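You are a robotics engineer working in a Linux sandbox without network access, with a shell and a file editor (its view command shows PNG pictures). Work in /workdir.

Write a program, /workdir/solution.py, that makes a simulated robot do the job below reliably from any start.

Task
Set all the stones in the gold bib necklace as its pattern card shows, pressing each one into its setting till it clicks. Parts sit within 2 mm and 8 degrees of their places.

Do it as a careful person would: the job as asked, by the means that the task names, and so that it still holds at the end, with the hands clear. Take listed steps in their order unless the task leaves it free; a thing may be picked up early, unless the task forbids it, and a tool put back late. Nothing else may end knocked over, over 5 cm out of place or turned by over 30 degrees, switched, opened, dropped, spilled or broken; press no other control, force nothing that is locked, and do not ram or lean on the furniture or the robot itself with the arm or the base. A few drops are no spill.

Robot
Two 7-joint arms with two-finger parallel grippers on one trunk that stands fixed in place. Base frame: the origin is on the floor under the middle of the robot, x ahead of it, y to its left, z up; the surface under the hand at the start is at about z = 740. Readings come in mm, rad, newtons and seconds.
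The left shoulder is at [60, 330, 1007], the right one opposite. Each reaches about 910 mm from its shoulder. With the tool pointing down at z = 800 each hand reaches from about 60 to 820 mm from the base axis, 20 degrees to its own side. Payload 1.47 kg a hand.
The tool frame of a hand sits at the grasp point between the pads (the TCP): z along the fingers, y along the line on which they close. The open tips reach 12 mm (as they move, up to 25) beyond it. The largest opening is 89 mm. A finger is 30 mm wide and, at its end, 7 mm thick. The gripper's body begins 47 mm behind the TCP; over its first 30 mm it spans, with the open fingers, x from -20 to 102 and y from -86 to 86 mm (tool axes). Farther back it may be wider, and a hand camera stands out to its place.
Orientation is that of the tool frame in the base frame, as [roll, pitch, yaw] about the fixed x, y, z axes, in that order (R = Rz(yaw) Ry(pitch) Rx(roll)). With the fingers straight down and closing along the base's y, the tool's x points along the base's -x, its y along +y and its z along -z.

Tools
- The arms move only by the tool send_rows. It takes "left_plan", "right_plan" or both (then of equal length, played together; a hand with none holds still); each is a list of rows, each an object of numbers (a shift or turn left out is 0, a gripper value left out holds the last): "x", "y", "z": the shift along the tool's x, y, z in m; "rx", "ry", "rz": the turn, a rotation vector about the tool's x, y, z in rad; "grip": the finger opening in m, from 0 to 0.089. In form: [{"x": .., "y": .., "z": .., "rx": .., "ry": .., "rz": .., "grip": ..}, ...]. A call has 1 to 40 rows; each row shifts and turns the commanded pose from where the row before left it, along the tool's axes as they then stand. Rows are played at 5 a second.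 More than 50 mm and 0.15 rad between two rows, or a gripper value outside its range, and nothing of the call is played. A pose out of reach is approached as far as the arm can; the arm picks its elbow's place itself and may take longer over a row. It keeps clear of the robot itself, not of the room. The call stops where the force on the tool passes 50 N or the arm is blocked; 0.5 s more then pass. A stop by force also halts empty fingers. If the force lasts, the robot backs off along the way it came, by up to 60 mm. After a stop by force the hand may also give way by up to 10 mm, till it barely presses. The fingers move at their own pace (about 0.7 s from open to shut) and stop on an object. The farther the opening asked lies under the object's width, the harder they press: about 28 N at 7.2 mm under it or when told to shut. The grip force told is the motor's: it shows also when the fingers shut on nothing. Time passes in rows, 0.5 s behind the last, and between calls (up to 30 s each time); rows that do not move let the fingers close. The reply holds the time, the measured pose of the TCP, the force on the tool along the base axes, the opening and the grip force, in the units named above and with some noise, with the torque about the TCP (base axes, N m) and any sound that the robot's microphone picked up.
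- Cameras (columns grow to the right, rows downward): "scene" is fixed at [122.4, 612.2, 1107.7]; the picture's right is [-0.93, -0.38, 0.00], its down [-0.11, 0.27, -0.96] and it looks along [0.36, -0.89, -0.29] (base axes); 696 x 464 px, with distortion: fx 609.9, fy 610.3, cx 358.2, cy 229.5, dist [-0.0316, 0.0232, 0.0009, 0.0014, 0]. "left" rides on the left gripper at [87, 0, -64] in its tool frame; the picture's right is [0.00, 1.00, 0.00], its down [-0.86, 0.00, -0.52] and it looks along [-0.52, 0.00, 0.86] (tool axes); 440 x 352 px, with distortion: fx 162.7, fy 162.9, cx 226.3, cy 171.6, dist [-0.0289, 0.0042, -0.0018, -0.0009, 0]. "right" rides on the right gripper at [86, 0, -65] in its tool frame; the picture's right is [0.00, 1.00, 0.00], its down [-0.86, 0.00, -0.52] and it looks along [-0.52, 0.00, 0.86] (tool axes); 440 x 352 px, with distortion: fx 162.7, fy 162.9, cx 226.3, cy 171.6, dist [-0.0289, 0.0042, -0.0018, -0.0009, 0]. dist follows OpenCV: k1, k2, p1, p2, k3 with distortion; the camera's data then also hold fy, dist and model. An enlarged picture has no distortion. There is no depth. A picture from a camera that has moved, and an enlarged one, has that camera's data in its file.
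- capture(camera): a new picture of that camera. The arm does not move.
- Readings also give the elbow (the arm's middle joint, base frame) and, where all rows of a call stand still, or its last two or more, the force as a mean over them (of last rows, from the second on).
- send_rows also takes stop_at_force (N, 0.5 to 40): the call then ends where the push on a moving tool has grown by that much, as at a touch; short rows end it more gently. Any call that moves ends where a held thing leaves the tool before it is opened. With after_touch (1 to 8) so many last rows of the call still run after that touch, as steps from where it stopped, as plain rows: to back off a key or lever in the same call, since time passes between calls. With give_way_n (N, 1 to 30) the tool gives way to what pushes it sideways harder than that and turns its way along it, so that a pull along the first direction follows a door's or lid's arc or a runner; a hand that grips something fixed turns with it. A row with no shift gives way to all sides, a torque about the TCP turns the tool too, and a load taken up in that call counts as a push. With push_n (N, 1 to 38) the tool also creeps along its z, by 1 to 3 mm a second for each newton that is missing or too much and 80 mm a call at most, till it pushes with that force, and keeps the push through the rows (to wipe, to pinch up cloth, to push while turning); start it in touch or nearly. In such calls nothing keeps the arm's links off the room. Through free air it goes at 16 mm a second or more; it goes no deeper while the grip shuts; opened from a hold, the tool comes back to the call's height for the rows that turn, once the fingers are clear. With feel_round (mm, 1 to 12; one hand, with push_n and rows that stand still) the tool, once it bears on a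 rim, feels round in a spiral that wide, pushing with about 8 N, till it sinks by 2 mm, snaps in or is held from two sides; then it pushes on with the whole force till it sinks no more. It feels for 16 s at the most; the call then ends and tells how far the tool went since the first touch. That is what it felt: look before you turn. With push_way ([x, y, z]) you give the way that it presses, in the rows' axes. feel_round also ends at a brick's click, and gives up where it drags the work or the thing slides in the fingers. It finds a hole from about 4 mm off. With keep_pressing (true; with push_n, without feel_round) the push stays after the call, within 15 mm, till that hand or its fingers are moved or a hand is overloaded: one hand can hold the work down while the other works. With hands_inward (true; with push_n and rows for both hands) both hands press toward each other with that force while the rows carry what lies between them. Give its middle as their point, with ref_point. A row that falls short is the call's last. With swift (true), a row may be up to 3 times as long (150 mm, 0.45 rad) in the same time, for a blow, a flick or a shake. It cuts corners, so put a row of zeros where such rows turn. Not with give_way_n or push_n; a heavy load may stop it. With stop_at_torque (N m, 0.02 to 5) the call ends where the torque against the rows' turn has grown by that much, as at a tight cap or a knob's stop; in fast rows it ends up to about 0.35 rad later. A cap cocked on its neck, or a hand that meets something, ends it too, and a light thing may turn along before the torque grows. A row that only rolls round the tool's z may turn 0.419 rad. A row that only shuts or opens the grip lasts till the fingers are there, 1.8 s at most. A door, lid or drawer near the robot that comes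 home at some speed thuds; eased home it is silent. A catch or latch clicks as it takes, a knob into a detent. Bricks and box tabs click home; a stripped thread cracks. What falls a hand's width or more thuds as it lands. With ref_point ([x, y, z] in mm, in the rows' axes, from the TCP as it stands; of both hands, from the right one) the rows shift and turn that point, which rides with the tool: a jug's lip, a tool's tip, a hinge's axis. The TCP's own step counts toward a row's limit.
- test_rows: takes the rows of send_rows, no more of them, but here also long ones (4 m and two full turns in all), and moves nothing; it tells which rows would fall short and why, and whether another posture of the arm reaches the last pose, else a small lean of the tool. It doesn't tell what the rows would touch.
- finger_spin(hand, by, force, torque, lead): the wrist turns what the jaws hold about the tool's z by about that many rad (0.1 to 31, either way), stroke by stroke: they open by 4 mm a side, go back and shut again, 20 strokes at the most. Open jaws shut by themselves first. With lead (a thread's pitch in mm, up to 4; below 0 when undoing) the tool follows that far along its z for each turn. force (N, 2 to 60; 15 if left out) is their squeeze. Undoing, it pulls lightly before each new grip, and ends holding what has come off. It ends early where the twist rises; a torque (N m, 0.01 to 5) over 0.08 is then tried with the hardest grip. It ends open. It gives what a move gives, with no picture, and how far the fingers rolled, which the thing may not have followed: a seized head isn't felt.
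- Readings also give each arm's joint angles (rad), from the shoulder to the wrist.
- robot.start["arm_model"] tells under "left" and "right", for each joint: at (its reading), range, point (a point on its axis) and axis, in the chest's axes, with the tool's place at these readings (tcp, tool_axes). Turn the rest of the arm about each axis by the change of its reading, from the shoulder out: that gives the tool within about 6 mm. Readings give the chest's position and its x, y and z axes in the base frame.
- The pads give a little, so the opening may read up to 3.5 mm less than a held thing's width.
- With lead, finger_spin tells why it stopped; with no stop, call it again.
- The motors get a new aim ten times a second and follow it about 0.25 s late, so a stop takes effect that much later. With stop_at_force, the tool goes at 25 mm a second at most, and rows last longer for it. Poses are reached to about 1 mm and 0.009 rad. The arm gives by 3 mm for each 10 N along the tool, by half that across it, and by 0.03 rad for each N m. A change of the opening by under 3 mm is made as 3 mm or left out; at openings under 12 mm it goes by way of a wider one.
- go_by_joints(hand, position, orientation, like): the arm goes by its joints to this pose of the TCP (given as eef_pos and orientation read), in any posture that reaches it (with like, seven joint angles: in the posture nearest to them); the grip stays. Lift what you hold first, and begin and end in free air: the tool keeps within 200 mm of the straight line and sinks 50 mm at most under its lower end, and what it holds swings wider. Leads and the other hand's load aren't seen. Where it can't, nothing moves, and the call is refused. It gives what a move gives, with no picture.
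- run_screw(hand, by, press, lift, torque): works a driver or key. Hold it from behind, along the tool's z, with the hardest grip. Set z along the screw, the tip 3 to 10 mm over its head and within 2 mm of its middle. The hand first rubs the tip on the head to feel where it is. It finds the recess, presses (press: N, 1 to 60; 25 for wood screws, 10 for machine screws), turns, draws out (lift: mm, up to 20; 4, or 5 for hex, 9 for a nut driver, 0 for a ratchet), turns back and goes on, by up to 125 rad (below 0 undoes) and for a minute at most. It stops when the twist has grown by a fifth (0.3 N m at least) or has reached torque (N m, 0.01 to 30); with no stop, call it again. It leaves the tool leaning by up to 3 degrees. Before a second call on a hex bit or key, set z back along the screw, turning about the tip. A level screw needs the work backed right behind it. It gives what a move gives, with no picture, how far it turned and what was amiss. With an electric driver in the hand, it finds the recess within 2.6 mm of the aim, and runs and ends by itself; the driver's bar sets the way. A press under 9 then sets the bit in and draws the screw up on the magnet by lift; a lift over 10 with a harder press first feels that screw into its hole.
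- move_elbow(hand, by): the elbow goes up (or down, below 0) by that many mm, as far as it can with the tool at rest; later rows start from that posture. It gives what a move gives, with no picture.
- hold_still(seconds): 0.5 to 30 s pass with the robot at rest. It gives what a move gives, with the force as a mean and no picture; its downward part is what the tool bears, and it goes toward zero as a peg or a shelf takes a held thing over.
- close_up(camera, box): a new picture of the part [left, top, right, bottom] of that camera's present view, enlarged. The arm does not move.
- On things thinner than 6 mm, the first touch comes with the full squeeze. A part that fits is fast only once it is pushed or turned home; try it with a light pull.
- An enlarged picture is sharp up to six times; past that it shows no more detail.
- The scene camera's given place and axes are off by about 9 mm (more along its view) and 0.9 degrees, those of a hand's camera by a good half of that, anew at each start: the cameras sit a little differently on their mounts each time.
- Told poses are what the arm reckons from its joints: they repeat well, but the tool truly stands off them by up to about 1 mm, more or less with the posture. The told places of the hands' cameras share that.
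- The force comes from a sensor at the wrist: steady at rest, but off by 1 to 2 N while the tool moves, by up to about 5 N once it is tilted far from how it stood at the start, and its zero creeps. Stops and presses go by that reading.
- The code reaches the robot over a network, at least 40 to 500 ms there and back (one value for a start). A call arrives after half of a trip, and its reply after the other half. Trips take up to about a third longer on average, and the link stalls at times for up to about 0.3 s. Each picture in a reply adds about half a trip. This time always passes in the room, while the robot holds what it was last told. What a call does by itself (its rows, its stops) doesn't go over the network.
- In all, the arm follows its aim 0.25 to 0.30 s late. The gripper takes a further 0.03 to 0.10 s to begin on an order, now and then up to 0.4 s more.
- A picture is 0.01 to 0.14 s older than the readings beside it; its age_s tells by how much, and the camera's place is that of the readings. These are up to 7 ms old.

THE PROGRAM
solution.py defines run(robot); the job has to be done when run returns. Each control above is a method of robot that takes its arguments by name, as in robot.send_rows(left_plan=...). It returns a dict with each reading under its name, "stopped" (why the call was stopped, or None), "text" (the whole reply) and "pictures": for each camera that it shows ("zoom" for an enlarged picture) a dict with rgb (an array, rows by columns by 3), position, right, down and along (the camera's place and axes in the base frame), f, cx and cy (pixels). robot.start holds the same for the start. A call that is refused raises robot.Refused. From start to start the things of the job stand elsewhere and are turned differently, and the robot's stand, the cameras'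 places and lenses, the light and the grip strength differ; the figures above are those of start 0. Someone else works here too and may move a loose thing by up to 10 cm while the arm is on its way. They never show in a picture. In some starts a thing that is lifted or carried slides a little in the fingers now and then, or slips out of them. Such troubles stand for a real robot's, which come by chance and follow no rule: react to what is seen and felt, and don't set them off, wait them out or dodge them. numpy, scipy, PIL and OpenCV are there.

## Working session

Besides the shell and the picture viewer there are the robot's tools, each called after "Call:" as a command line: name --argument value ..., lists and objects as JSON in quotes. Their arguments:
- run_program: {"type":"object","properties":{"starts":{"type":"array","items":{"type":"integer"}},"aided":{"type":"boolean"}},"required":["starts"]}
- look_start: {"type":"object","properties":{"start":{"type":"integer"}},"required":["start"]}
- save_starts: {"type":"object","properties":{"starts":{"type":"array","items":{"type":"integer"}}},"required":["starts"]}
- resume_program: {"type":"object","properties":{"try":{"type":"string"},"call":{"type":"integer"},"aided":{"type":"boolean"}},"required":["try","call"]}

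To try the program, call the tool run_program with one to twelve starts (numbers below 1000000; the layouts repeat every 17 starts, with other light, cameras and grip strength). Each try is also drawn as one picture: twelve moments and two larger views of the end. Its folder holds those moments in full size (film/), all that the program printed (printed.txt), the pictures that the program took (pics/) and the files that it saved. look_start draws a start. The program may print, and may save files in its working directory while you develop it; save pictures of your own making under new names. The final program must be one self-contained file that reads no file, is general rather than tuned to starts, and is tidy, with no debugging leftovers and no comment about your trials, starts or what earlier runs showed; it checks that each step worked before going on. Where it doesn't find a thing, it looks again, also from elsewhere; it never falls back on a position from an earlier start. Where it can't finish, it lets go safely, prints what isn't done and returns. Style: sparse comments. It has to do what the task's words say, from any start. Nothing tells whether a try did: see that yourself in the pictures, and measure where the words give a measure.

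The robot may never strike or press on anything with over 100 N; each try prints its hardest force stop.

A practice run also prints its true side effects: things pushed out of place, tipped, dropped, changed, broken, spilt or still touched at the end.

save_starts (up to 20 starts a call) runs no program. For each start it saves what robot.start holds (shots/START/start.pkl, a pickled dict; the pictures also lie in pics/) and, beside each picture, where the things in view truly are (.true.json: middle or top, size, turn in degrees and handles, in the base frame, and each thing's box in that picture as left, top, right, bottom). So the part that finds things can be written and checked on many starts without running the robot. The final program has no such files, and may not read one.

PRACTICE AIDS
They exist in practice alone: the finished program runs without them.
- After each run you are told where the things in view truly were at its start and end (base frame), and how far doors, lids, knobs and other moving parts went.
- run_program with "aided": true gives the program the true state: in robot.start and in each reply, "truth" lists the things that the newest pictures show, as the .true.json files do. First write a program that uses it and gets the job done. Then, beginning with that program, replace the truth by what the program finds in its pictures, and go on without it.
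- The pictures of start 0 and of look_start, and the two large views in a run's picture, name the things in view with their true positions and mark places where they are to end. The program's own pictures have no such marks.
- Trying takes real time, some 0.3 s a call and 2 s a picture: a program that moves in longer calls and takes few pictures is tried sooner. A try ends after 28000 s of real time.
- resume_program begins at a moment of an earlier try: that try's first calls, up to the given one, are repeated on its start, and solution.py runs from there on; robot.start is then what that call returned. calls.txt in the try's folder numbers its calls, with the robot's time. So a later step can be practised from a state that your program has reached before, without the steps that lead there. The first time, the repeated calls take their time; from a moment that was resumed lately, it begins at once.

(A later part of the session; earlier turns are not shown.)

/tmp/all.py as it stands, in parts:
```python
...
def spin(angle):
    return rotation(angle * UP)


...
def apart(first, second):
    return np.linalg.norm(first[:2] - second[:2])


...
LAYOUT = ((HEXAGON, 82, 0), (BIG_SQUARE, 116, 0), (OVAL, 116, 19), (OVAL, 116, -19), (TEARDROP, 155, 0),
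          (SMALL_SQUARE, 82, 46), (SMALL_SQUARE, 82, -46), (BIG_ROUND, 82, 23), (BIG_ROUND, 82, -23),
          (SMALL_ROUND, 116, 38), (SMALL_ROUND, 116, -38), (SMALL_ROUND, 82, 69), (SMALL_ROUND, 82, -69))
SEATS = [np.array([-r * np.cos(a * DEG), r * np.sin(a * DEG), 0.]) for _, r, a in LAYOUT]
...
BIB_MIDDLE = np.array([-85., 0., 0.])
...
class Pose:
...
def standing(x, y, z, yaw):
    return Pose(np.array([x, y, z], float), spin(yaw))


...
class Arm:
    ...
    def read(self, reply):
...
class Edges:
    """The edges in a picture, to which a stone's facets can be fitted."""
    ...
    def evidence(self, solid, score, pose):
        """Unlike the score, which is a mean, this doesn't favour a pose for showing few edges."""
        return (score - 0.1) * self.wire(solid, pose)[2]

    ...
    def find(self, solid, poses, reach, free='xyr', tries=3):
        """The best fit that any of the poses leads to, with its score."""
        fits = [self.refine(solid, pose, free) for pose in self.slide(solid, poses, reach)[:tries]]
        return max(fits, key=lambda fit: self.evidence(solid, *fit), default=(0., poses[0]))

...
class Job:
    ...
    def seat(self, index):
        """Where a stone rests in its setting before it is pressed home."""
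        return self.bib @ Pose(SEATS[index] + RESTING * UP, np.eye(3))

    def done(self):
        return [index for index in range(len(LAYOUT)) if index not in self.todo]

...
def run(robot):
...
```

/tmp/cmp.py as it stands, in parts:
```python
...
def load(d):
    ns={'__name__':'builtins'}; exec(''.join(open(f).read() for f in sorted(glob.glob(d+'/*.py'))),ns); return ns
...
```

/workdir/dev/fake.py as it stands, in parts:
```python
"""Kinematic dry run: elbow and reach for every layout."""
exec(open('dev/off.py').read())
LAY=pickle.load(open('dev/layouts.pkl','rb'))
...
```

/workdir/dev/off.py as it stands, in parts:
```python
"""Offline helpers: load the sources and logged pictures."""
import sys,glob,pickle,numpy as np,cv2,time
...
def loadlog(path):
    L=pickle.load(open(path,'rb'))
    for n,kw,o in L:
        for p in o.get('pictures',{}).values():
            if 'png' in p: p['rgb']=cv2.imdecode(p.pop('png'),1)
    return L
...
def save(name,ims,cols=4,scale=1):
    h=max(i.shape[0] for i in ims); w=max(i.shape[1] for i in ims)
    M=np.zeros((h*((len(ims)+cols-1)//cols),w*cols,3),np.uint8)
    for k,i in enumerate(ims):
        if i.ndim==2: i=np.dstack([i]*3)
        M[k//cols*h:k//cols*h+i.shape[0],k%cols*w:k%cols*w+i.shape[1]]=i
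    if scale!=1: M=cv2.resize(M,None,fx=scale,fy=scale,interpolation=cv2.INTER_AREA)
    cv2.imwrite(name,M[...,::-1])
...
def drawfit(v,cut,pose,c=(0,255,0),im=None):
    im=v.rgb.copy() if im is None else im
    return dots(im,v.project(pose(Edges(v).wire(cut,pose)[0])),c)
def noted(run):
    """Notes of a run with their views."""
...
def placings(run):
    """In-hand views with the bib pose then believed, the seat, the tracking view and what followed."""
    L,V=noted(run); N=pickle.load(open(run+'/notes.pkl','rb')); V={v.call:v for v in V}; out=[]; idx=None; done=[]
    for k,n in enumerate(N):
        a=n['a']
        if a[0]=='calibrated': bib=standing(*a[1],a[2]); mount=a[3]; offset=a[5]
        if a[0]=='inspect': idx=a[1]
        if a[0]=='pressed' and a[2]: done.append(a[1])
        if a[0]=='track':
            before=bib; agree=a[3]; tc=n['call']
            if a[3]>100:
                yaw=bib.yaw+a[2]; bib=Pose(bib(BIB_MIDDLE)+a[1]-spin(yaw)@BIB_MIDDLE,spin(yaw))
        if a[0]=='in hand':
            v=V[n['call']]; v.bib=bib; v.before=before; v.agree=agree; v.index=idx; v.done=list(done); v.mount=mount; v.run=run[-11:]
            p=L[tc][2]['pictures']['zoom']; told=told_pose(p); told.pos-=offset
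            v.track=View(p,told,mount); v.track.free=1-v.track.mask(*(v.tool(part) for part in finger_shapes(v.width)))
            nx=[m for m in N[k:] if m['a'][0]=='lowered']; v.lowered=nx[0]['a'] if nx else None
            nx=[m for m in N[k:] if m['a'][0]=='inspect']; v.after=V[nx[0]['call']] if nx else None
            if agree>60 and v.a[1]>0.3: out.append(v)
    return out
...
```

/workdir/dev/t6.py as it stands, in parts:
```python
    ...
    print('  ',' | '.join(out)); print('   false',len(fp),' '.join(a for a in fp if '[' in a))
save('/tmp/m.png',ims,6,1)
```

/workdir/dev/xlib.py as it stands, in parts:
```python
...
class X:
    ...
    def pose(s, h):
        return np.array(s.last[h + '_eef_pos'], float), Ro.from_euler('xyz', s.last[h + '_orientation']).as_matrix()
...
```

```bash
cd /workdir; python3 - <<'EOF'
exec(open('dev/off.py').read())
L=loadlog('runs/023_start223/log.pkl')
ims=[]
for i in range(535,600):
    for p in L[i][2].get('pictures',{}).values():
        im=p['rgb'].copy(); cv2.putText(im,str(i),(4,16),0,.5,(255,255,0),1); ims.append((i,im))
print([i for i,_ in ims])
save('/tmp/m.png',[im for i,im in ims][:30],6,0.55)
EOF
```

```text
[538, 539, 540, 541, 542, 543, 544, 545, 546, 547, 548, 549, 550, 551, 552, 554, 555, 556, 557, 558, 559, 560, 561, 562, 563, 564, 565, 566, 567, 568, 569, 570, 573, 574, 575, 576, 577, 578, 579, 580, 581, 582, 583, 584, 585, 587, 589, 590, 591, 592, 593, 594, 595, 596, 597, 598, 599]
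```

View /tmp/m.png

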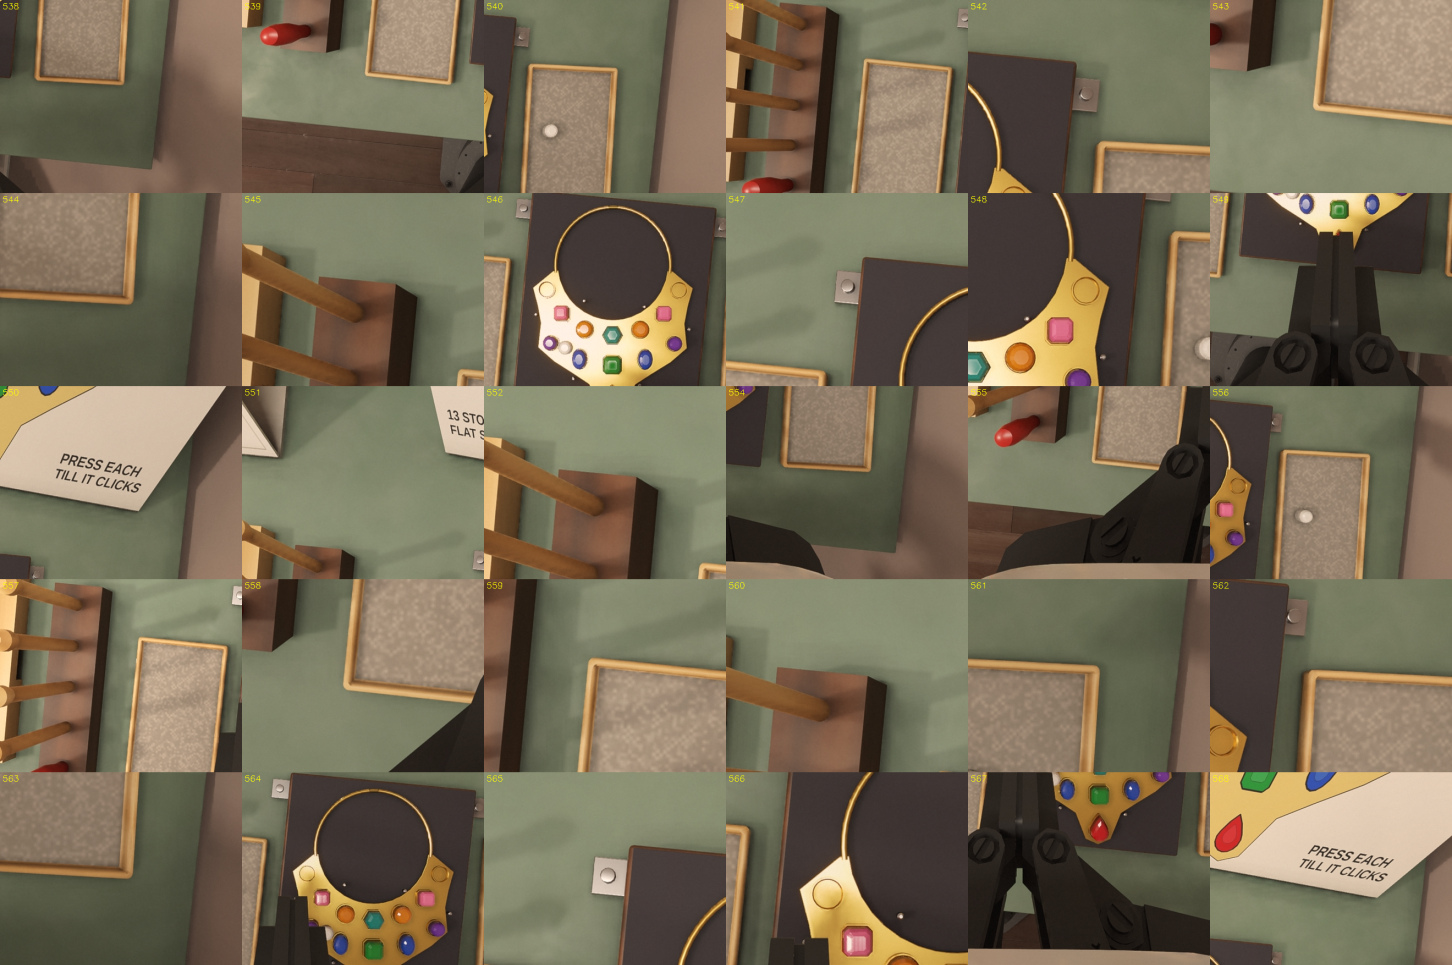

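```bash
cd /workdir; awk -F'[][ ]' '$2>=560' runs/023_start202/notes.txt | grep -E "LAID|inspect|picked|survey|STOP|close small round 0\.[3-9]" | cut -c1-150 | head -64; python3 - <<'EOF'
exec(open('dev/off.py').read())
L,V=noted('runs/023_start202'); N=pickle.load(open('runs/023_start202/notes.pkl','rb'))
ins={n['call'] for n in N if n['a'][0]=='inspect' and n['call']>567}
ims=[]
for v in V:
    if v.call in ins:
        im=drawfit(v,v.cut,v.fit); cv2.putText(im,f'{v.call} {v.a[2]:.2f}',(4,26),0,.9,(255,255,0),2); ims.append(im)
save('/tmp/m.png',ims[:15],5,0.62)
EOF
```

```text
[564 807s] picked [ 72.92 -10.  ] [0.02 0.42 0.58] -0.093 [ 8.18  0.06 28.1 ] False 0.000 True 0.000 3.984
[567 815s] LAID 12 small round -63 45 False [ 460.5 -130.5  804.6]
[586 822s] close small round 0.623 [ 486.51 -250.96  763.04] [-0.46  1.03  0.04] 155.208
[590 822s] survey 8 {12: ([487.0, -251.0, 763.0], 0.62)}
[606 839s] survey 8 {12: ([487.0, -251.0, 763.0], 0.62)}
[622 856s] close small round 0.411 [ 465.17 -134.38  764.16] [-0.82 -2.86  1.16] 88.618
[625 856s] survey 8 {12: ([465.0, -134.0, 764.0], 0.41)}
[632 880s] close small round 0.539 [ 465.65 -133.71  762.86] [ 0.48  0.67 -0.14] 90.040
[632 880s] inspect 12 0.539 0.154
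[634 888s] close small round 0.452 [ 466.03 -133.56  763.89] [0.38 0.15 0.89] 85.320
[634 888s] inspect 12 0.452 0.101
[637 897s] picked [-42.86 -30.  ] [ 2.97 -1.15  2.56] -15.984 [-6.07  1.25 32.38] False 50.000 False 0.000 0.994
[661 910s] close small round 0.638 [ 489.97 -249.95  763.04] [-0.81  0.66  0.04] 155.178
[665 910s] survey 8 {12: ([490.0, -250.0, 763.0], 0.64)}
[679 926s] survey 8 {12: ([490.0, -250.0, 763.0], 0.64)}
[695 936s] survey 8 {12: ([490.0, -250.0, 763.0], 0.64)}
[702 957s] inspect 12 0.149 0.789
[721 967s] close small round 0.612 [ 489.52 -250.1   763.07] [-0.85  0.57  0.07] 155.291
[724 967s] survey 8 {12: ([490.0, -250.0, 763.0], 0.61)}
[739 981s] survey 8 {12: ([490.0, -250.0, 763.0], 0.61)}
[760 994s] survey 8 {12: ([490.0, -250.0, 763.0], 0.61)}
[771 1027s] inspect 12 0.140 0.767
[790 1039s] close small round 0.624 [ 491.04 -249.91  760.08] [-0.24  1.31  0.08] 156.620
[793 1039s] survey 8 {12: ([491.0, -250.0, 760.0], 0.62)}
[807 1056s] survey 8 {12: ([491.0, -250.0, 760.0], 0.62)}
[829 1069s] survey 8 {12: ([491.0, -250.0, 760.0], 0.62)}
[832 1091s] inspect 12 0.173 0.752
[847 1097s] close small round 0.644 [ 490.14 -249.48  763.04] [-0.63  0.99  0.04] 155.412
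[850 1097s] survey 8 {12: ([490.0, -249.0, 763.0], 0.64)}
[865 1114s] survey 8 {12: ([490.0, -249.0, 763.0], 0.64)}
[886 1127s] survey 8 {12: ([490.0, -249.0, 763.0], 0.64)}
[890 1148s] inspect 12 0.151 0.820
[909 1157s] close small round 0.596 [ 489.91 -249.67  763.05] [-0.76  0.86  0.05] 154.103
[913 1157s] survey 8 {12: ([490.0, -250.0, 763.0], 0.6)}
[926 1175s] close small round 0.437 [494.93 -97.41 763.  ] [-1.2  -1.25  0.  ] 0.000
[930 1175s] survey 8 {12: ([490.0, -250.0, 763.0], 0.6)}
[949 1190s] survey 8 {12: ([490.0, -250.0, 763.0], 0.6)}
[952 1210s] inspect 12 0.189 0.727
[967 1217s] close small round 0.607 [ 489.98 -249.8   763.05] [-0.7   0.72  0.05] 154.419
[970 1217s] survey 8 {12: ([490.0, -250.0, 763.0], 0.61)}
[986 1232s] survey 8 {12: ([490.0, -250.0, 763.0], 0.61)}
[1006 1248s] survey 8 {12: ([490.0, -250.0, 763.0], 0.61)}
[1009 1268s] close small round 0.443 [ 495.03 -246.41  764.78] [ 5.06  3.39 -0.02] 150.436
[1009 1268s] inspect 12 0.443 0.715
[1012 1276s] picked [ 21.8 -30. ] [-0.15 -0.32 -0.03] -14.047 [-0.78 -0.02 20.78] False 88.000 False 0.000 3.269
[1031 1284s] close small round 0.598 [ 490.27 -249.45  763.03] [-0.38  1.34  0.03] 155.166
[1035 1284s] survey 8 {12: ([490.0, -249.0, 763.0], 0.6)}
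[1050 1299s] survey 8 {12: ([490.0, -249.0, 763.0], 0.6)}
[1070 1313s] survey 8 {12: ([490.0, -249.0, 763.0], 0.6)}
[1077 1339s] close small round 0.561 [ 490.39 -259.92  767.09] [  0.11 -10.47   2.29] 137.865
[1077 1339s] inspect 12 0.561 0.135
[1080 1349s] picked [ 67.36 -25.  ] [0.14 0.01 0.42] -13.918 [-1.46 -0.12 21.6 ] False 50.000 False 0.000 6.072
[1100 1360s] close small round 0.598 [ 489.76 -249.89  763.03] [-0.81  0.81  0.03] 154.770
[1103 1360s] survey 8 {12: ([490.0, -250.0, 763.0], 0.6)}
[1119 1375s] survey 8 {12: ([490.0, -250.0, 763.0], 0.6)}
[1138 1389s] survey 8 {12: ([490.0, -250.0, 763.0], 0.6)}
[1143 1413s] close small round 0.474 [ 492.  -257.6  764.7] [ 2.24 -7.71 -0.1 ] 128.721
[1143 1413s] inspect 12 0.474 0.038
[1146 1423s] picked [ 53.97 -25.  ] [-0.58  0.19  0.11] -14.049 [-9.05  0.61 25.3 ] False 50.000 False 0.000 2.463
[1169 1435s] close small round 0.615 [ 490.14 -249.9   763.03] [-0.38  1.06  0.03] 155.369
[1172 1435s] survey 8 {12: ([490.0, -250.0, 763.0], 0.62)}
[1184 1451s] close small round 0.429 [495.2  -97.29 763.  ] [-0.55 -1.56  0.  ] 0.000
[1188 1451s] survey 8 {12: ([490.0, -250.0, 763.0], 0.62)}
[1204 1464s] survey 8 {12: ([490.0, -250.0, 763.0], 0.62)}
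```

View /tmp/m.png

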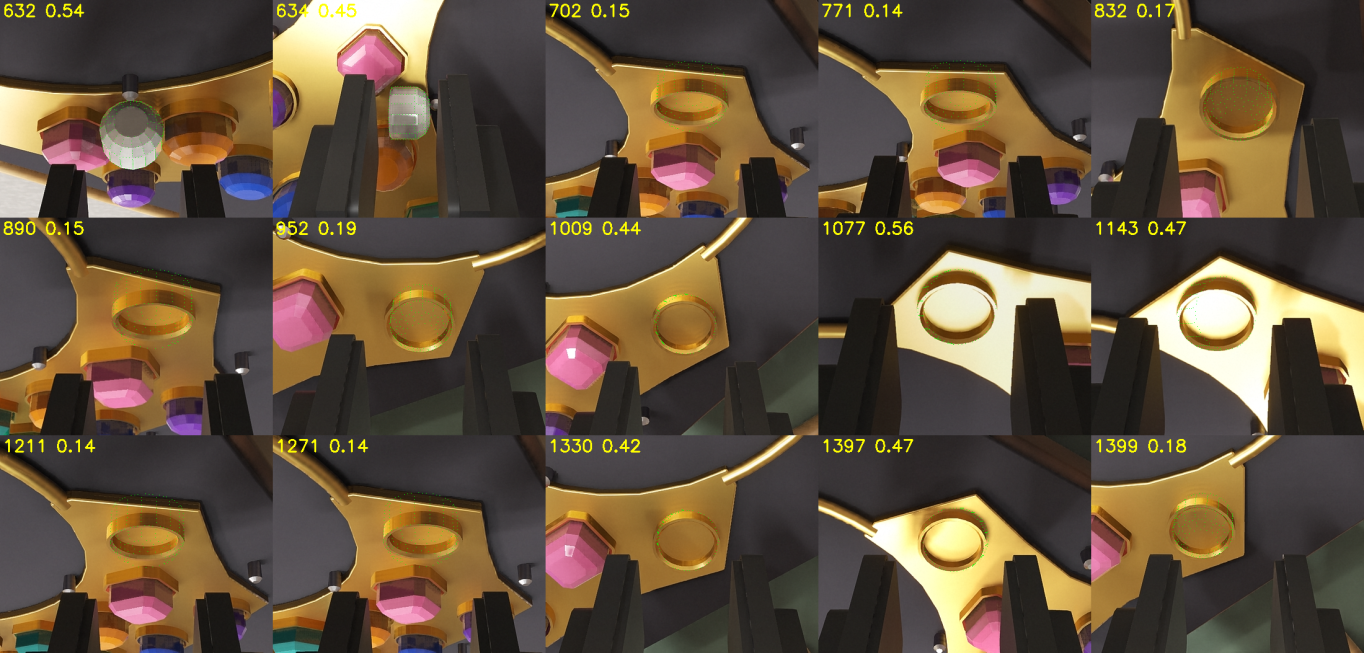

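```bash
cd /workdir; cat > dev/t31.py <<'EOF'
"""Score of the empty-setting model in close looks whose fit lies near a seat."""
exec(open('dev/off.py').read())
import multiprocessing as mp
def one(run):
    L,V=noted(run); V={(v.call,v.a[0]):v for v in V}; N=pickle.load(open(run+'/notes.pkl','rb')); out=[]; done=set(); prev=None
    for k,n in enumerate(N):
        a=n['a']
        if a[0]=='calibrated': bib=standing(*a[1],a[2])
        if a[0]=='track' and a[3]>150:
            yaw=bib.yaw+a[2]; bib=Pose(bib(BIB_MIDDLE)+a[1]-spin(yaw)@BIB_MIDDLE,spin(yaw))
        if a[0]=='setting' and a[2]>.2: bib=Pose(bib.pos+a[3],bib.rot)
        if a[0]=='pressed' and a[2]: done.add(a[1])
        if a[0]=='close' and a[2]>0.24:
            v=V[n['call'],'close']; d=[apart(a[3],bib(s)) for s in SEATS]; i=int(np.argmin(d))
            if d[i]<13 and i not in done:
                E=Edges(v); S=LAYOUT[i][0].setting; sc,p=E.find(S,[bib@Pose(SEATS[i],np.eye(3))],3,'xy')
                out.append((run[5:],n['call'],prev=='landed',v.pose.pos[2]>960,i,d[i],a[5],a[2],sc,E.evidence(v.cut,a[2],v.fit),E.evidence(S,sc,p)))
        if a[0] not in('STOP','HEARD','swivel'): prev=a[0]
    return out
runs=sorted(glob.glob('runs/023_*')+glob.glob('runs/018_*')+glob.glob('runs/015_*'))
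with mp.Pool(2) as P: R=sum(P.map(one,runs),[])
pickle.dump(R,open('/tmp/t31.pkl','wb'))
T=np.array([r[7:] for r in R if r[2]]); print('after landing',len(T),'setting score',np.percentile(T[:,1],[50,95,100]),'evidence ratio',np.percentile(T[:,3]/T[:,2],[50,95,100]))
last={}
for r in R:
    if not r[2]:
        key=(r[0],r[3],r[4]); last[key]=last.get(key,0)+1
        if last[key]<=(3 if r[3] else 7): print(r[0],r[1],'far' if r[3] else 'near','seat',r[4],'d %.0f tilt %.0f stone %.2f setting %.2f ev %.1f %.1f'%r[5:])
EOF
time OMP_NUM_THREADS=1 python3 dev/t31.py
```

```text
after landing 300 setting score [0.341 0.406 0.443] evidence ratio [0.599 0.751 0.858]
015_start139 817 far seat 11 d 4 tilt 172 stone 0.55 setting 0.45 ev 18.0 24.5
015_start150 735 far seat 12 d 1 tilt 153 stone 0.58 setting 0.43 ev 16.8 22.9
015_start150 863 far seat 12 d 1 tilt 155 stone 0.58 setting 0.42 ev 16.7 22.7
015_start150 906 far seat 12 d 1 tilt 154 stone 0.61 setting 0.44 ev 17.7 23.6
015_start157 359 far seat 10 d 6 tilt 113 stone 0.40 setting 0.41 ev 21.0 24.4
015_start160 610 far seat 12 d 1 tilt 155 stone 0.63 setting 0.46 ev 18.5 25.0
015_start160 652 near seat 12 d 2 tilt 152 stone 0.54 setting 0.48 ev 36.3 62.7
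015_start163 531 far seat 10 d 0 tilt 166 stone 0.53 setting 0.44 ev 17.0 24.3
018_start157 680 far seat 12 d 1 tilt 153 stone 0.61 setting 0.42 ev 18.5 23.3
018_start157 685 near seat 12 d 8 tilt 139 stone 0.43 setting 0.37 ev 25.0 36.3
018_start157 737 far seat 12 d 3 tilt 176 stone 0.53 setting 0.43 ev 19.1 25.8
018_start157 742 near seat 12 d 8 tilt 128 stone 0.48 setting 0.42 ev 41.4 51.3
018_start157 760 far seat 12 d 1 tilt 153 stone 0.62 setting 0.45 ev 18.7 24.8
018_start157 786 near seat 12 d 7 tilt 111 stone 0.41 setting 0.42 ev 34.7 44.3
018_start157 961 near seat 12 d 7 tilt 141 stone 0.51 setting 0.42 ev 32.0 42.9
018_start157 963 near seat 12 d 9 tilt 150 stone 0.41 setting 0.51 ev 23.6 50.1
018_start157 965 near seat 12 d 9 tilt 137 stone 0.52 setting 0.45 ev 32.8 42.2
018_start157 1161 near seat 12 d 6 tilt 142 stone 0.46 setting 0.37 ev 28.7 36.1
018_start160 681 far seat 12 d 2 tilt 154 stone 0.63 setting 0.44 ev 18.4 24.0
018_start160 703 far seat 12 d 1 tilt 155 stone 0.64 setting 0.44 ev 18.6 23.7
018_start160 729 near seat 12 d 6 tilt 137 stone 0.48 setting 0.41 ev 31.8 41.6
018_start160 749 far seat 12 d 1 tilt 154 stone 0.64 setting 0.44 ev 18.6 24.0
023_start106 592 far seat 11 d 3 tilt 174 stone 0.53 setting 0.44 ev 18.1 25.2
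023_start109 513 near seat 10 d 1 tilt 0 stone 0.45 setting 0.29 ev 58.8 30.8
023_start109 696 far seat 12 d 1 tilt 155 stone 0.64 setting 0.45 ev 19.7 25.8
023_start109 917 far seat 12 d 1 tilt 154 stone 0.64 setting 0.45 ev 19.8 26.1
023_start109 1040 far seat 12 d 1 tilt 154 stone 0.64 setting 0.44 ev 19.6 25.3
023_start202 508 far seat 11 d 3 tilt 175 stone 0.56 setting 0.45 ev 18.1 25.7
023_start202 586 far seat 12 d 1 tilt 155 stone 0.62 setting 0.44 ev 18.9 24.5
023_start202 661 far seat 12 d 0 tilt 155 stone 0.64 setting 0.44 ev 18.7 24.6
023_start202 721 far seat 12 d 1 tilt 155 stone 0.61 setting 0.42 ev 17.9 23.4
023_start202 1009 near seat 12 d 6 tilt 150 stone 0.44 setting 0.50 ev 25.4 53.7
023_start202 1077 near seat 12 d 10 tilt 138 stone 0.56 setting 0.41 ev 45.8 49.5
023_start202 1143 near seat 12 d 8 tilt 129 stone 0.47 setting 0.41 ev 41.1 48.8
023_start202 1330 near seat 12 d 7 tilt 147 stone 0.42 setting 0.45 ev 21.7 46.3
023_start202 1397 near seat 12 d 10 tilt 145 stone 0.47 setting 0.41 ev 29.3 42.1
023_start202 1647 near seat 12 d 9 tilt 142 stone 0.45 setting 0.39 ev 29.4 40.2
023_start202 1716 near seat 12 d 7 tilt 145 stone 0.45 setting 0.40 ev 28.4 41.2
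023_start216 527 far seat 11 d 5 tilt 173 stone 0.55 setting 0.45 ev 18.8 25.5
023_start216 650 far seat 12 d 1 tilt 156 stone 0.60 setting 0.43 ev 17.9 23.8
023_start216 716 far seat 12 d 1 tilt 152 stone 0.58 setting 0.43 ev 17.4 24.1
023_start223 548 far seat 12 d 1 tilt 155 stone 0.62 setting 0.43 ev 18.8 24.2
real	0m36.997s
user	0m54.941s
sys	0m3.369s
```

```bash
cd /workdir; ls; ls dev dev/src; wc -l dev/src/* solution.py; cmp solution.py dev/final_b.py && echo same
```

```text
dev
pics
runs
shots
solution.py
start0
dev:
ba0.py
ba1.py
build.sh
calls.py
cards.pkl
e1.py
e2.py
e3.py
e4.py
e5.py
e6.py
ed.py
fake.py
final.py
final_a.py
final_b.py
k1.py
lay.py
layouts.pkl
logwrap.py
mkset.py
mont.py
off.py
patch.py
placings.pkl
seq.py
setfit.py
show.py
src
src_v11
src_v12
src_v13
src_v14
src_v15
src_v16
src_v19
src_v20
src_v21
stats.py
story.py
t1.py
t10.py
t11.py
t12.py
t13.py
t14.py
t15.py
t16.py
t17.py
t18.py
t19.py
t2.py
t20.py
t21.py
t22.py
t23.py
t24.py
t25.py
t26.py
t27.py
t28.py
t29.py
t3.py
t30.py
t31.py
t4.py
t5.py
t6.py
t7.py
t8.py
t9.py
tumble.pkl
v0.py
x1.py
x2.py
x3.py
x4.py
x5.py
xlib.py

dev/src:
a_base.py
b_model.py
c_arm.py
d_view.py
e_bib.py
f_card.py
g_stones.py
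h_plan.py
i_job.py
    55 dev/src/a_base.py
   138 dev/src/b_model.py
   196 dev/src/c_arm.py
   110 dev/src/d_view.py
    98 dev/src/e_bib.py
    57 dev/src/f_card.py
   127 dev/src/g_stones.py
   203 dev/src/h_plan.py
   490 dev/src/i_job.py
  1439 solution.py
  2913 total
same
```

```bash
cd /workdir; cat dev/src/a_base.py dev/src/b_model.py dev/src/c_arm.py
```

```text
"""Sets the stones of the bib necklace as its pattern card shows. Units: mm, rad, N."""
from dataclasses import dataclass
from itertools import product

import cv2
import numpy as np
from scipy import ndimage, optimize
from scipy.spatial.transform import Rotation

UP = np.array([0., 0., 1.])
TABLE = 740.
DEG = np.pi / 180


class Trouble(Exception):
    pass


def unit(v):
    return v / np.linalg.norm(v, axis=-1, keepdims=True)


def wrap(angle, period=2 * np.pi):
    return (angle + period / 2) % period - period / 2


def rotation(vector):
    return cv2.Rodrigues(np.asarray(vector, float))[0]


def spin(angle):
    return rotation(angle * UP)


def level(angle):
    return np.array([np.cos(angle), np.sin(angle), 0.])


def bearing(vector):
    return np.arctan2(vector[1], vector[0])


def apart(first, second):
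    return np.linalg.norm(first[:2] - second[:2])


def at_height(points, z):
    points = np.asarray(points, float)[..., :2]
    return np.concatenate([points, np.full(points.shape[:-1] + (1,), z)], -1)


def attitude(heading, lean=0.):
    """Tool axes with the camera's side facing `heading` and raised by `lean`; the jaws close level."""
    return Rotation.from_euler('ZXY', [heading, np.pi, lean]).as_matrix()


# ---------------------------------------------------------------- the parts
# The bib's frame: origin in the middle of the neck opening, x away from the pendant, z on the plate.

STONE_HEIGHT = 11.45
STONE_MIDDLE = 5.1 * UP
CROWN = ((0., 1.), (7.5, 1.), (10.1, 0.8), (STONE_HEIGHT, 0.52))
BEZEL = ((0., 1.92), (3.6, 1.92), (3.6, 1.05), (2.57, 0.35), (0.1, 0.35))
PLATE = 3.0
PLATE_LEVEL = TABLE + 23
RESTING = 1.8
BOARD = np.array([[-184., -107.], [74., 107.]])
BOARD_TOP = PLATE_LEVEL - PLATE
TRAY_FLOOR, TRAY_RIM = TABLE + 4, TABLE + 9


def mirrored(half):
    half = np.array(half, float)
    return np.vstack([half, half[half[:, 1] > 0][::-1] * [1, -1]])


def ellipse(a, b, corners=16, phase=0.):
    angles = phase + np.arange(corners) * 2 * np.pi / corners
    return np.c_[a * np.cos(angles), b * np.sin(angles)]


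def square(half, flat=0.7):
    return half * mirrored([(1, flat), (flat, 1), (-flat, 1), (-1, flat)])


def side_normals(outline):
    return unit(np.roll(outline, -1, 0) - outline)[:, ::-1] * [1, -1]


def grown(outline, by):
    normals = side_normals(outline)
    before = np.roll(normals, 1, 0)
    return outline + by * (normals + before) / (1 + (normals * before).sum(1, keepdims=True))


class Solid:
    """Points on the edges of a surface through a series of rings, each with the two faces that meet there."""

    def __init__(self, rings, closed):
        rings = np.array(rings)
        self.corners = rings.reshape(-1, 3)
        ahead = np.roll(rings, -1, 1)
        facets = unit(np.cross(ahead[:-1] - rings[:-1], rings[1:] - rings[:-1]))
        lid = np.tile(UP, (1, rings.shape[1], 1))
        faces = np.concatenate([-lid, facets, lid] if closed else [facets[:1], facets, facets[-1:]])
        edges = [np.stack([rings, ahead, faces[:-1], faces[1:]], 2)]
        if closed:
            edges.append(np.stack([rings[:-1], rings[1:], facets, np.roll(facets, 1, 1)], 2))
        edges = np.concatenate(edges).reshape(-1, 4, 3)
        lengths = np.linalg.norm(edges[:, 1] - edges[:, 0], axis=1)
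        counts = np.maximum(1, (lengths / 0.9).astype(int))
        shares = np.concatenate([(np.arange(n) + 1) / (n + 1) for n in counts])
        edges = edges.repeat(counts, 0)
        self.points = edges[:, 0] + shares[:, None] * (edges[:, 1] - edges[:, 0])
        self.tangents = unit(edges[:, 1] - edges[:, 0])
        self.faces = edges[:, 2:]


class Cut(Solid):
    """A stone's shape: its outline, how often it repeats in a turn, and the lines the jaws can hold it on."""

    def __init__(self, name, outline, repeats, holds, poor_holds=()):
        super().__init__([at_height(outline * scale, z) for z, scale in CROWN], closed=True)
        self.name, self.outline, self.period = name, outline, 2 * np.pi / repeats
        self.holds, self.sure = np.r_[holds, poor_holds] * DEG, len(holds)
        self.setting = Solid([at_height(grown(outline, by), z) for z, by in BEZEL], closed=False)

    def upright(self, foot):
        return [Pose(foot, spin(yaw)) for yaw in np.arange(0, self.period - 0.01, 7.5 * DEG)]

    def tumbled(self, foot):
        """Sets of like poses of a stone that lies upside down, on its side or aslant."""
        sides = {round(bearing(normal) % self.period, 2) for normal, a, b in
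                 zip(side_normals(self.outline), self.outline, np.roll(self.outline, -1, 0))
                 if abs((a + b) @ unit(b - a)) < np.linalg.norm(b - a) + 1}
        sets = [[pose.rot @ rotation([0, np.pi, 0]) for pose in self.upright(foot)]]
        sets += [[spin(yaw) @ rotation([0, tilt, 0]) @ spin(-side) for side in sides for yaw in yaws]
                 for tilt in np.array([65, 90, 120, 150]) * DEG for yaws in np.arange(0, 360, 10).reshape(4, -1) * DEG]
        return [[Pose(foot - self.foot(Pose(np.zeros(3), turn)), turn) for turn in turns] for turns in sets]

    def foot(self, pose):
        """The point under the stone's middle, as low as its lowest corner."""
        return at_height(pose(STONE_MIDDLE), pose(self.corners)[:, 2].min())


ANY_WAY = np.arange(0.5, 8) * 22.5
SMALL_ROUND = Cut('small round', ellipse(8, 8), 16, ANY_WAY)
BIG_ROUND = Cut('big round', ellipse(9.5, 9.5), 16, ANY_WAY)
OVAL = Cut('oval', ellipse(11, 8), 2, [90], [0])
HEXAGON = Cut('hexagon', ellipse(11, 11, 6, np.pi / 6), 6, (0, 60, 120))
SMALL_SQUARE = Cut('small square', square(8), 4, (0, 90), (45, 135))
BIG_SQUARE = Cut('big square', square(10), 4, (0, 90), (45, 135))
TEARDROP = Cut('teardrop', mirrored([(14.1, 0), (8.6, 4.45), (2.35, 8.05), (-2.9, 10), (-7.1, 9.55), (-10.7, 7.45),
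                                     (-13.15, 4.05), (-14.05, 0)]), 1, [90], [0])

# Cut, distance from the neck's middle and bearing. Those that the jaws can hold in fewest ways come first.
LAYOUT = ((HEXAGON, 82, 0), (BIG_SQUARE, 116, 0), (OVAL, 116, 19), (OVAL, 116, -19), (TEARDROP, 155, 0),
          (SMALL_SQUARE, 82, 46), (SMALL_SQUARE, 82, -46), (BIG_ROUND, 82, 23), (BIG_ROUND, 82, -23),
          (SMALL_ROUND, 116, 38), (SMALL_ROUND, 116, -38), (SMALL_ROUND, 82, 69), (SMALL_ROUND, 82, -69))
SEATS = [np.array([-r * np.cos(a * DEG), r * np.sin(a * DEG), 0.]) for _, r, a in LAYOUT]
BIB_EDGE = mirrored([(-9.24, 71.17), (-26.91, 92.67), (-48.41, 86.97), (-68.00, 83.41), (-96.37, 86.52),
                     (-112.98, 67.53), (-125.45, 47.39), (-139.03, 26.67), (-170.09, 14.46), (-176.3, 0)])
NECK_EDGE = np.array([63.75 * level(a * DEG)[:2] - [0.65, 0] for a in range(260, 99, -5)])
BIB_OUTLINE = np.vstack([BIB_EDGE, NECK_EDGE])
BIB_MIDDLE = np.array([-85., 0., 0.])


@dataclass
class Pose:
    pos: np.ndarray
    rot: np.ndarray

    def __call__(self, points):
        return np.asarray(points) @ self.rot.T + self.pos

    def __matmul__(self, other):
        return Pose(self(other.pos), self.rot @ other.rot)

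    def inverse(self):
        return Pose(-self.pos @ self.rot, self.rot.T)

    @property
    def yaw(self):
        return bearing(self.rot[:, 0])

    @property
    def tilt(self):
        return np.arccos(np.clip(self.rot[2, 2], -1, 1))


def standing(x, y, z, yaw):
    return Pose(np.array([x, y, z], float), spin(yaw))


# ---------------------------------------------------------------- the arm
# An aim is [x, y, z, heading, lean] of the right hand.

TIP = 25.
CAMERA_AT = np.array([86.2, 0., -65.])
SHOULDER = np.array([60., -330., 1007.])
HEADING_LIMIT = 112 * DEG


def tool_at(aim):
    return Pose(np.array(aim[:3]), attitude(*aim[3:]))


def raised(aim, by):
    return aim + [0, 0, by, 0, 0]


def turn_between(first, second):
    return Rotation.from_matrix(first.T @ second).as_rotvec()


def route(aims, step=30., eased=True):
    """The aims of the rows that lead along straight legs from the first aim to the last."""
    rows = []
    for start, goal in zip(aims, aims[1:]):
        span = goal - start
        rolls_only = not span[:3].any() and not start[4] and not goal[4]
        count = max(np.linalg.norm(span[:3]) / step, np.hypot(*span[3:]) / (0.24 if rolls_only else 0.095))
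        shares = np.linspace(0, 1, int(np.ceil(count)) + 1)[1:]
        rows += [start + span * (share ** 2 * (3 - 2 * share) if eased else share) for share in shares]
    return rows


class Linkage:
    """The arm's joints, to foresee where a move takes the elbow."""

    def __init__(self, start):
        model, chest = start['arm_model']['right'], np.array(start['chest position'])
        self.zero, self.limits = np.array(model['at']), np.array(model['range']).T
        self.points, self.axes = model['point'] + chest, unit(np.array(model['axis']))
        self.tool = Pose(model['tcp'] + chest, Rotation.from_matrix(np.transpose(model['tool_axes'])).as_matrix())
        self.limits[:, [0, 2]] = [[-1.35], [1.35]]
        self.elbow_limit = SHOULDER[1] - 5

    def place(self, joints):
        frame, points, axes = Pose(np.zeros(3), np.eye(3)), [], []
        for point, axis, angle in zip(self.points, self.axes, joints - self.zero):
            points.append(frame(point))
            axes.append(frame.rot @ axis)
            turn = rotation(axis * angle)
            frame = frame @ Pose(point - turn @ point, turn)
        tool = frame @ self.tool
        return tool, np.hstack([np.cross(axes, tool.pos - points), axes]).T, points[3]

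    def reach(self, joints, goal):
        for _ in range(2):
            tool, jacobian, _ = self.place(joints)
            change = np.linalg.pinv(jacobian) @ np.r_[goal.pos - tool.pos, tool.rot @ turn_between(tool.rot, goal.rot)]
            joints = joints + change / max(1., np.abs(change).max() / 0.4)
        return joints

    def ease(self, joints):
        """How far the elbow and the joints are from their limits, in mm or the like."""
        _, side, height = self.place(joints)[2]
        travel = np.minimum(joints - self.limits[0], self.limits[1] - joints).min()
        return min(side - self.elbow_limit, -130 - side, height - 1030, 100 * travel - 5)

    def outlook(self, joints, rows):
        """How many of the rows can be played at ease, and the least ease on the way."""
        least = self.ease(joints)
        floor = min(0, least - 3)
        for count in range(0, len(rows), 2):
            joints = self.reach(joints, tool_at(rows[min(count + 1, len(rows) - 1)]))
            least = min(least, self.ease(joints))
            if least < floor:
                return count, least
        return len(rows), least

    def swings(self, joints):
        """Runs of postures that swing the elbow round with the tool at rest."""
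        tool, jacobian, _ = self.place(joints)
        for sign in (1, -1):
            way, postures = sign * np.linalg.svd(jacobian)[2][-1], [joints]
            for _ in range(12):
                idle = np.linalg.svd(self.place(postures[-1])[1])[2][-1]
                way = idle * np.sign(idle @ way)
                postures.append(self.reach(postures[-1] + 0.2 * way, tool))
                if self.ease(postures[-1]) < min(self.ease(joints), 0) - 8:
                    break
                yield postures[:0:-3][::-1]

    def prepare(self, joints, rows):
        """The swing to make before the rows, if one helps."""
        count, least = self.outlook(joints, rows)
        if count == len(rows) and least > -10:
            return []
        best, swing = max(((self.outlook(run[-1], rows), run) for run in self.swings(joints)),
                          key=lambda option: option[0], default=((0, 0), []))
        return swing if best > (count, least) and (best[0] == len(rows) or count == 0) else []


class Arm:
    def __init__(self, robot):
        self.robot = robot
        self.linkage = Linkage(robot.start)
        self.clicked = self.popped = self.pressing = False
        self.offset = np.zeros(3)
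        self.read(robot.start)
        self.adopt_reading()

    def read(self, reply):
        self.pos = reply['right_eef_pos'] + self.offset
        self.rot = Rotation.from_euler('xyz', reply['right_orientation']).as_matrix()
        self.force = np.array(reply.get('right_mean force', reply['right_contact_force']), float)
        self.width = reply['right_gripper_width']
        self.holding = self.width > 9 and reply['right_gripper_force'] > 8
        self.joints = np.array(reply['right_joint angles'])
        self.clicked |= any(sound in str(reply.get('heard')) for sound in ('snap', 'click'))
        self.popped |= 'pop' in str(reply.get('heard'))

    def correct_height(self, by):
        self.offset, self.pos, self.aim = self.offset + by * UP, self.pos + by * UP, raised(self.aim, by)

    def adopt_reading(self):
        heading = np.arctan2(self.rot[0, 1], -self.rot[1, 1])
        heading = wrap(heading + self.joints[6]) - self.joints[6]
        self.aim = np.r_[self.pos, heading, np.arctan2(self.rot[2, 0], -self.rot[2, 2])]
        self.aim_rot = self.rot

    def play(self, aims, grip=None, feel=None):
        """Sends one row for each aim. Returns False if the arm was stopped or fell short.

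        Rows are steps from a commanded pose that isn't told, so its estimate is drawn toward the readings.
        """
        rows, start = [], self.aim
        while np.linalg.norm(askew := turn_between(self.aim_rot, attitude(*start[3:]))) > 0.05:
            rows.append(dict(zip(('rx', 'ry', 'rz'), (0.04 * unit(askew)).tolist())))
            self.aim_rot = self.aim_rot @ rotation(0.04 * unit(askew))
        if abs(aims[0][3] - start[3]) > 0.14:  # so fast a roll needs a row to itself
            aims = [np.r_[aims[0][:3], start[3:]]] + aims
        for aim in aims:
            rot = attitude(*aim[3:])
            change = np.r_[self.aim_rot.T @ (aim - self.aim)[:3] / 1000, turn_between(self.aim_rot, rot)]
            rows.append(dict(zip(('x', 'y', 'z', 'rx', 'ry', 'rz'), change.round(7).tolist())))
            if grip is not None:
                rows[-1]['grip'] = float(np.clip(grip, 0, 88)) / 1000
            self.aim, self.aim_rot = aim, rot
        options = {'stop_at_force': feel} if feel else {}
        for first in range(0, len(rows), 40):
            reply = self.robot.send_rows(right_plan=rows[first:first + 40], **options)
            self.read(reply)
            if reply['stopped']:
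                break
        span, miss = self.aim - start, self.pos - self.aim[:3]
        astray = np.linalg.norm(miss) > 5 or np.linalg.norm(turn_between(self.rot, self.aim_rot)) > 0.05
        if reply['stopped'] and "row's line" in reply['stopped'] and np.abs(span[3:]).max() < 0.02:
            way = unit(span[:3])
            self.aim = np.r_[start[:3] + way * (way @ (self.pos - start[:3])), self.aim[3:]]
            return False
        if reply['stopped'] or (astray and not self.pressing):
            self.adopt_reading()
            return False
        if np.linalg.norm(span[:3]) > 3.5 and not self.pressing:
            self.aim = self.aim + np.r_[miss / 2, 0, 0]
        return True

    def move(self, goal, grip=None, step=30., feel=None, rest=0):
        return self.play(route([self.aim, goal], step, not feel) + [goal] * rest or [goal], grip, feel)

    def go(self, *aims, grip=None):
        """Goes through free air along the aims, with the elbow kept in."""
        rows = route([self.aim, *aims]) + [aims[-1]]
        while rows:
            for posture in self.linkage.prepare(self.joints, rows):
                try:
                    self.read(self.robot.go_by_joints(
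                        hand='right', position=(self.aim[:3] - self.offset).tolist(), like=posture.tolist(),
                        orientation=Rotation.from_matrix(self.aim_rot).as_euler('xyz').tolist()))
                except self.robot.Refused:
                    break
            count = max(1, self.linkage.outlook(self.joints, rows)[0])  # the swing may not have come about
            if not self.play(rows[:count], grip):
                return False
            rows = rows[count:]
        return True

    def shift(self, by, **options):
        return self.move(self.aim + np.r_[by, 0, 0], **options)

    def grip(self, width):
        return self.move(self.aim, width, rest=1)

    def touch(self, goal):
        """Sinks slowly toward an aim till it meets something."""
        self.move(goal, step=1., feel=3.)
```

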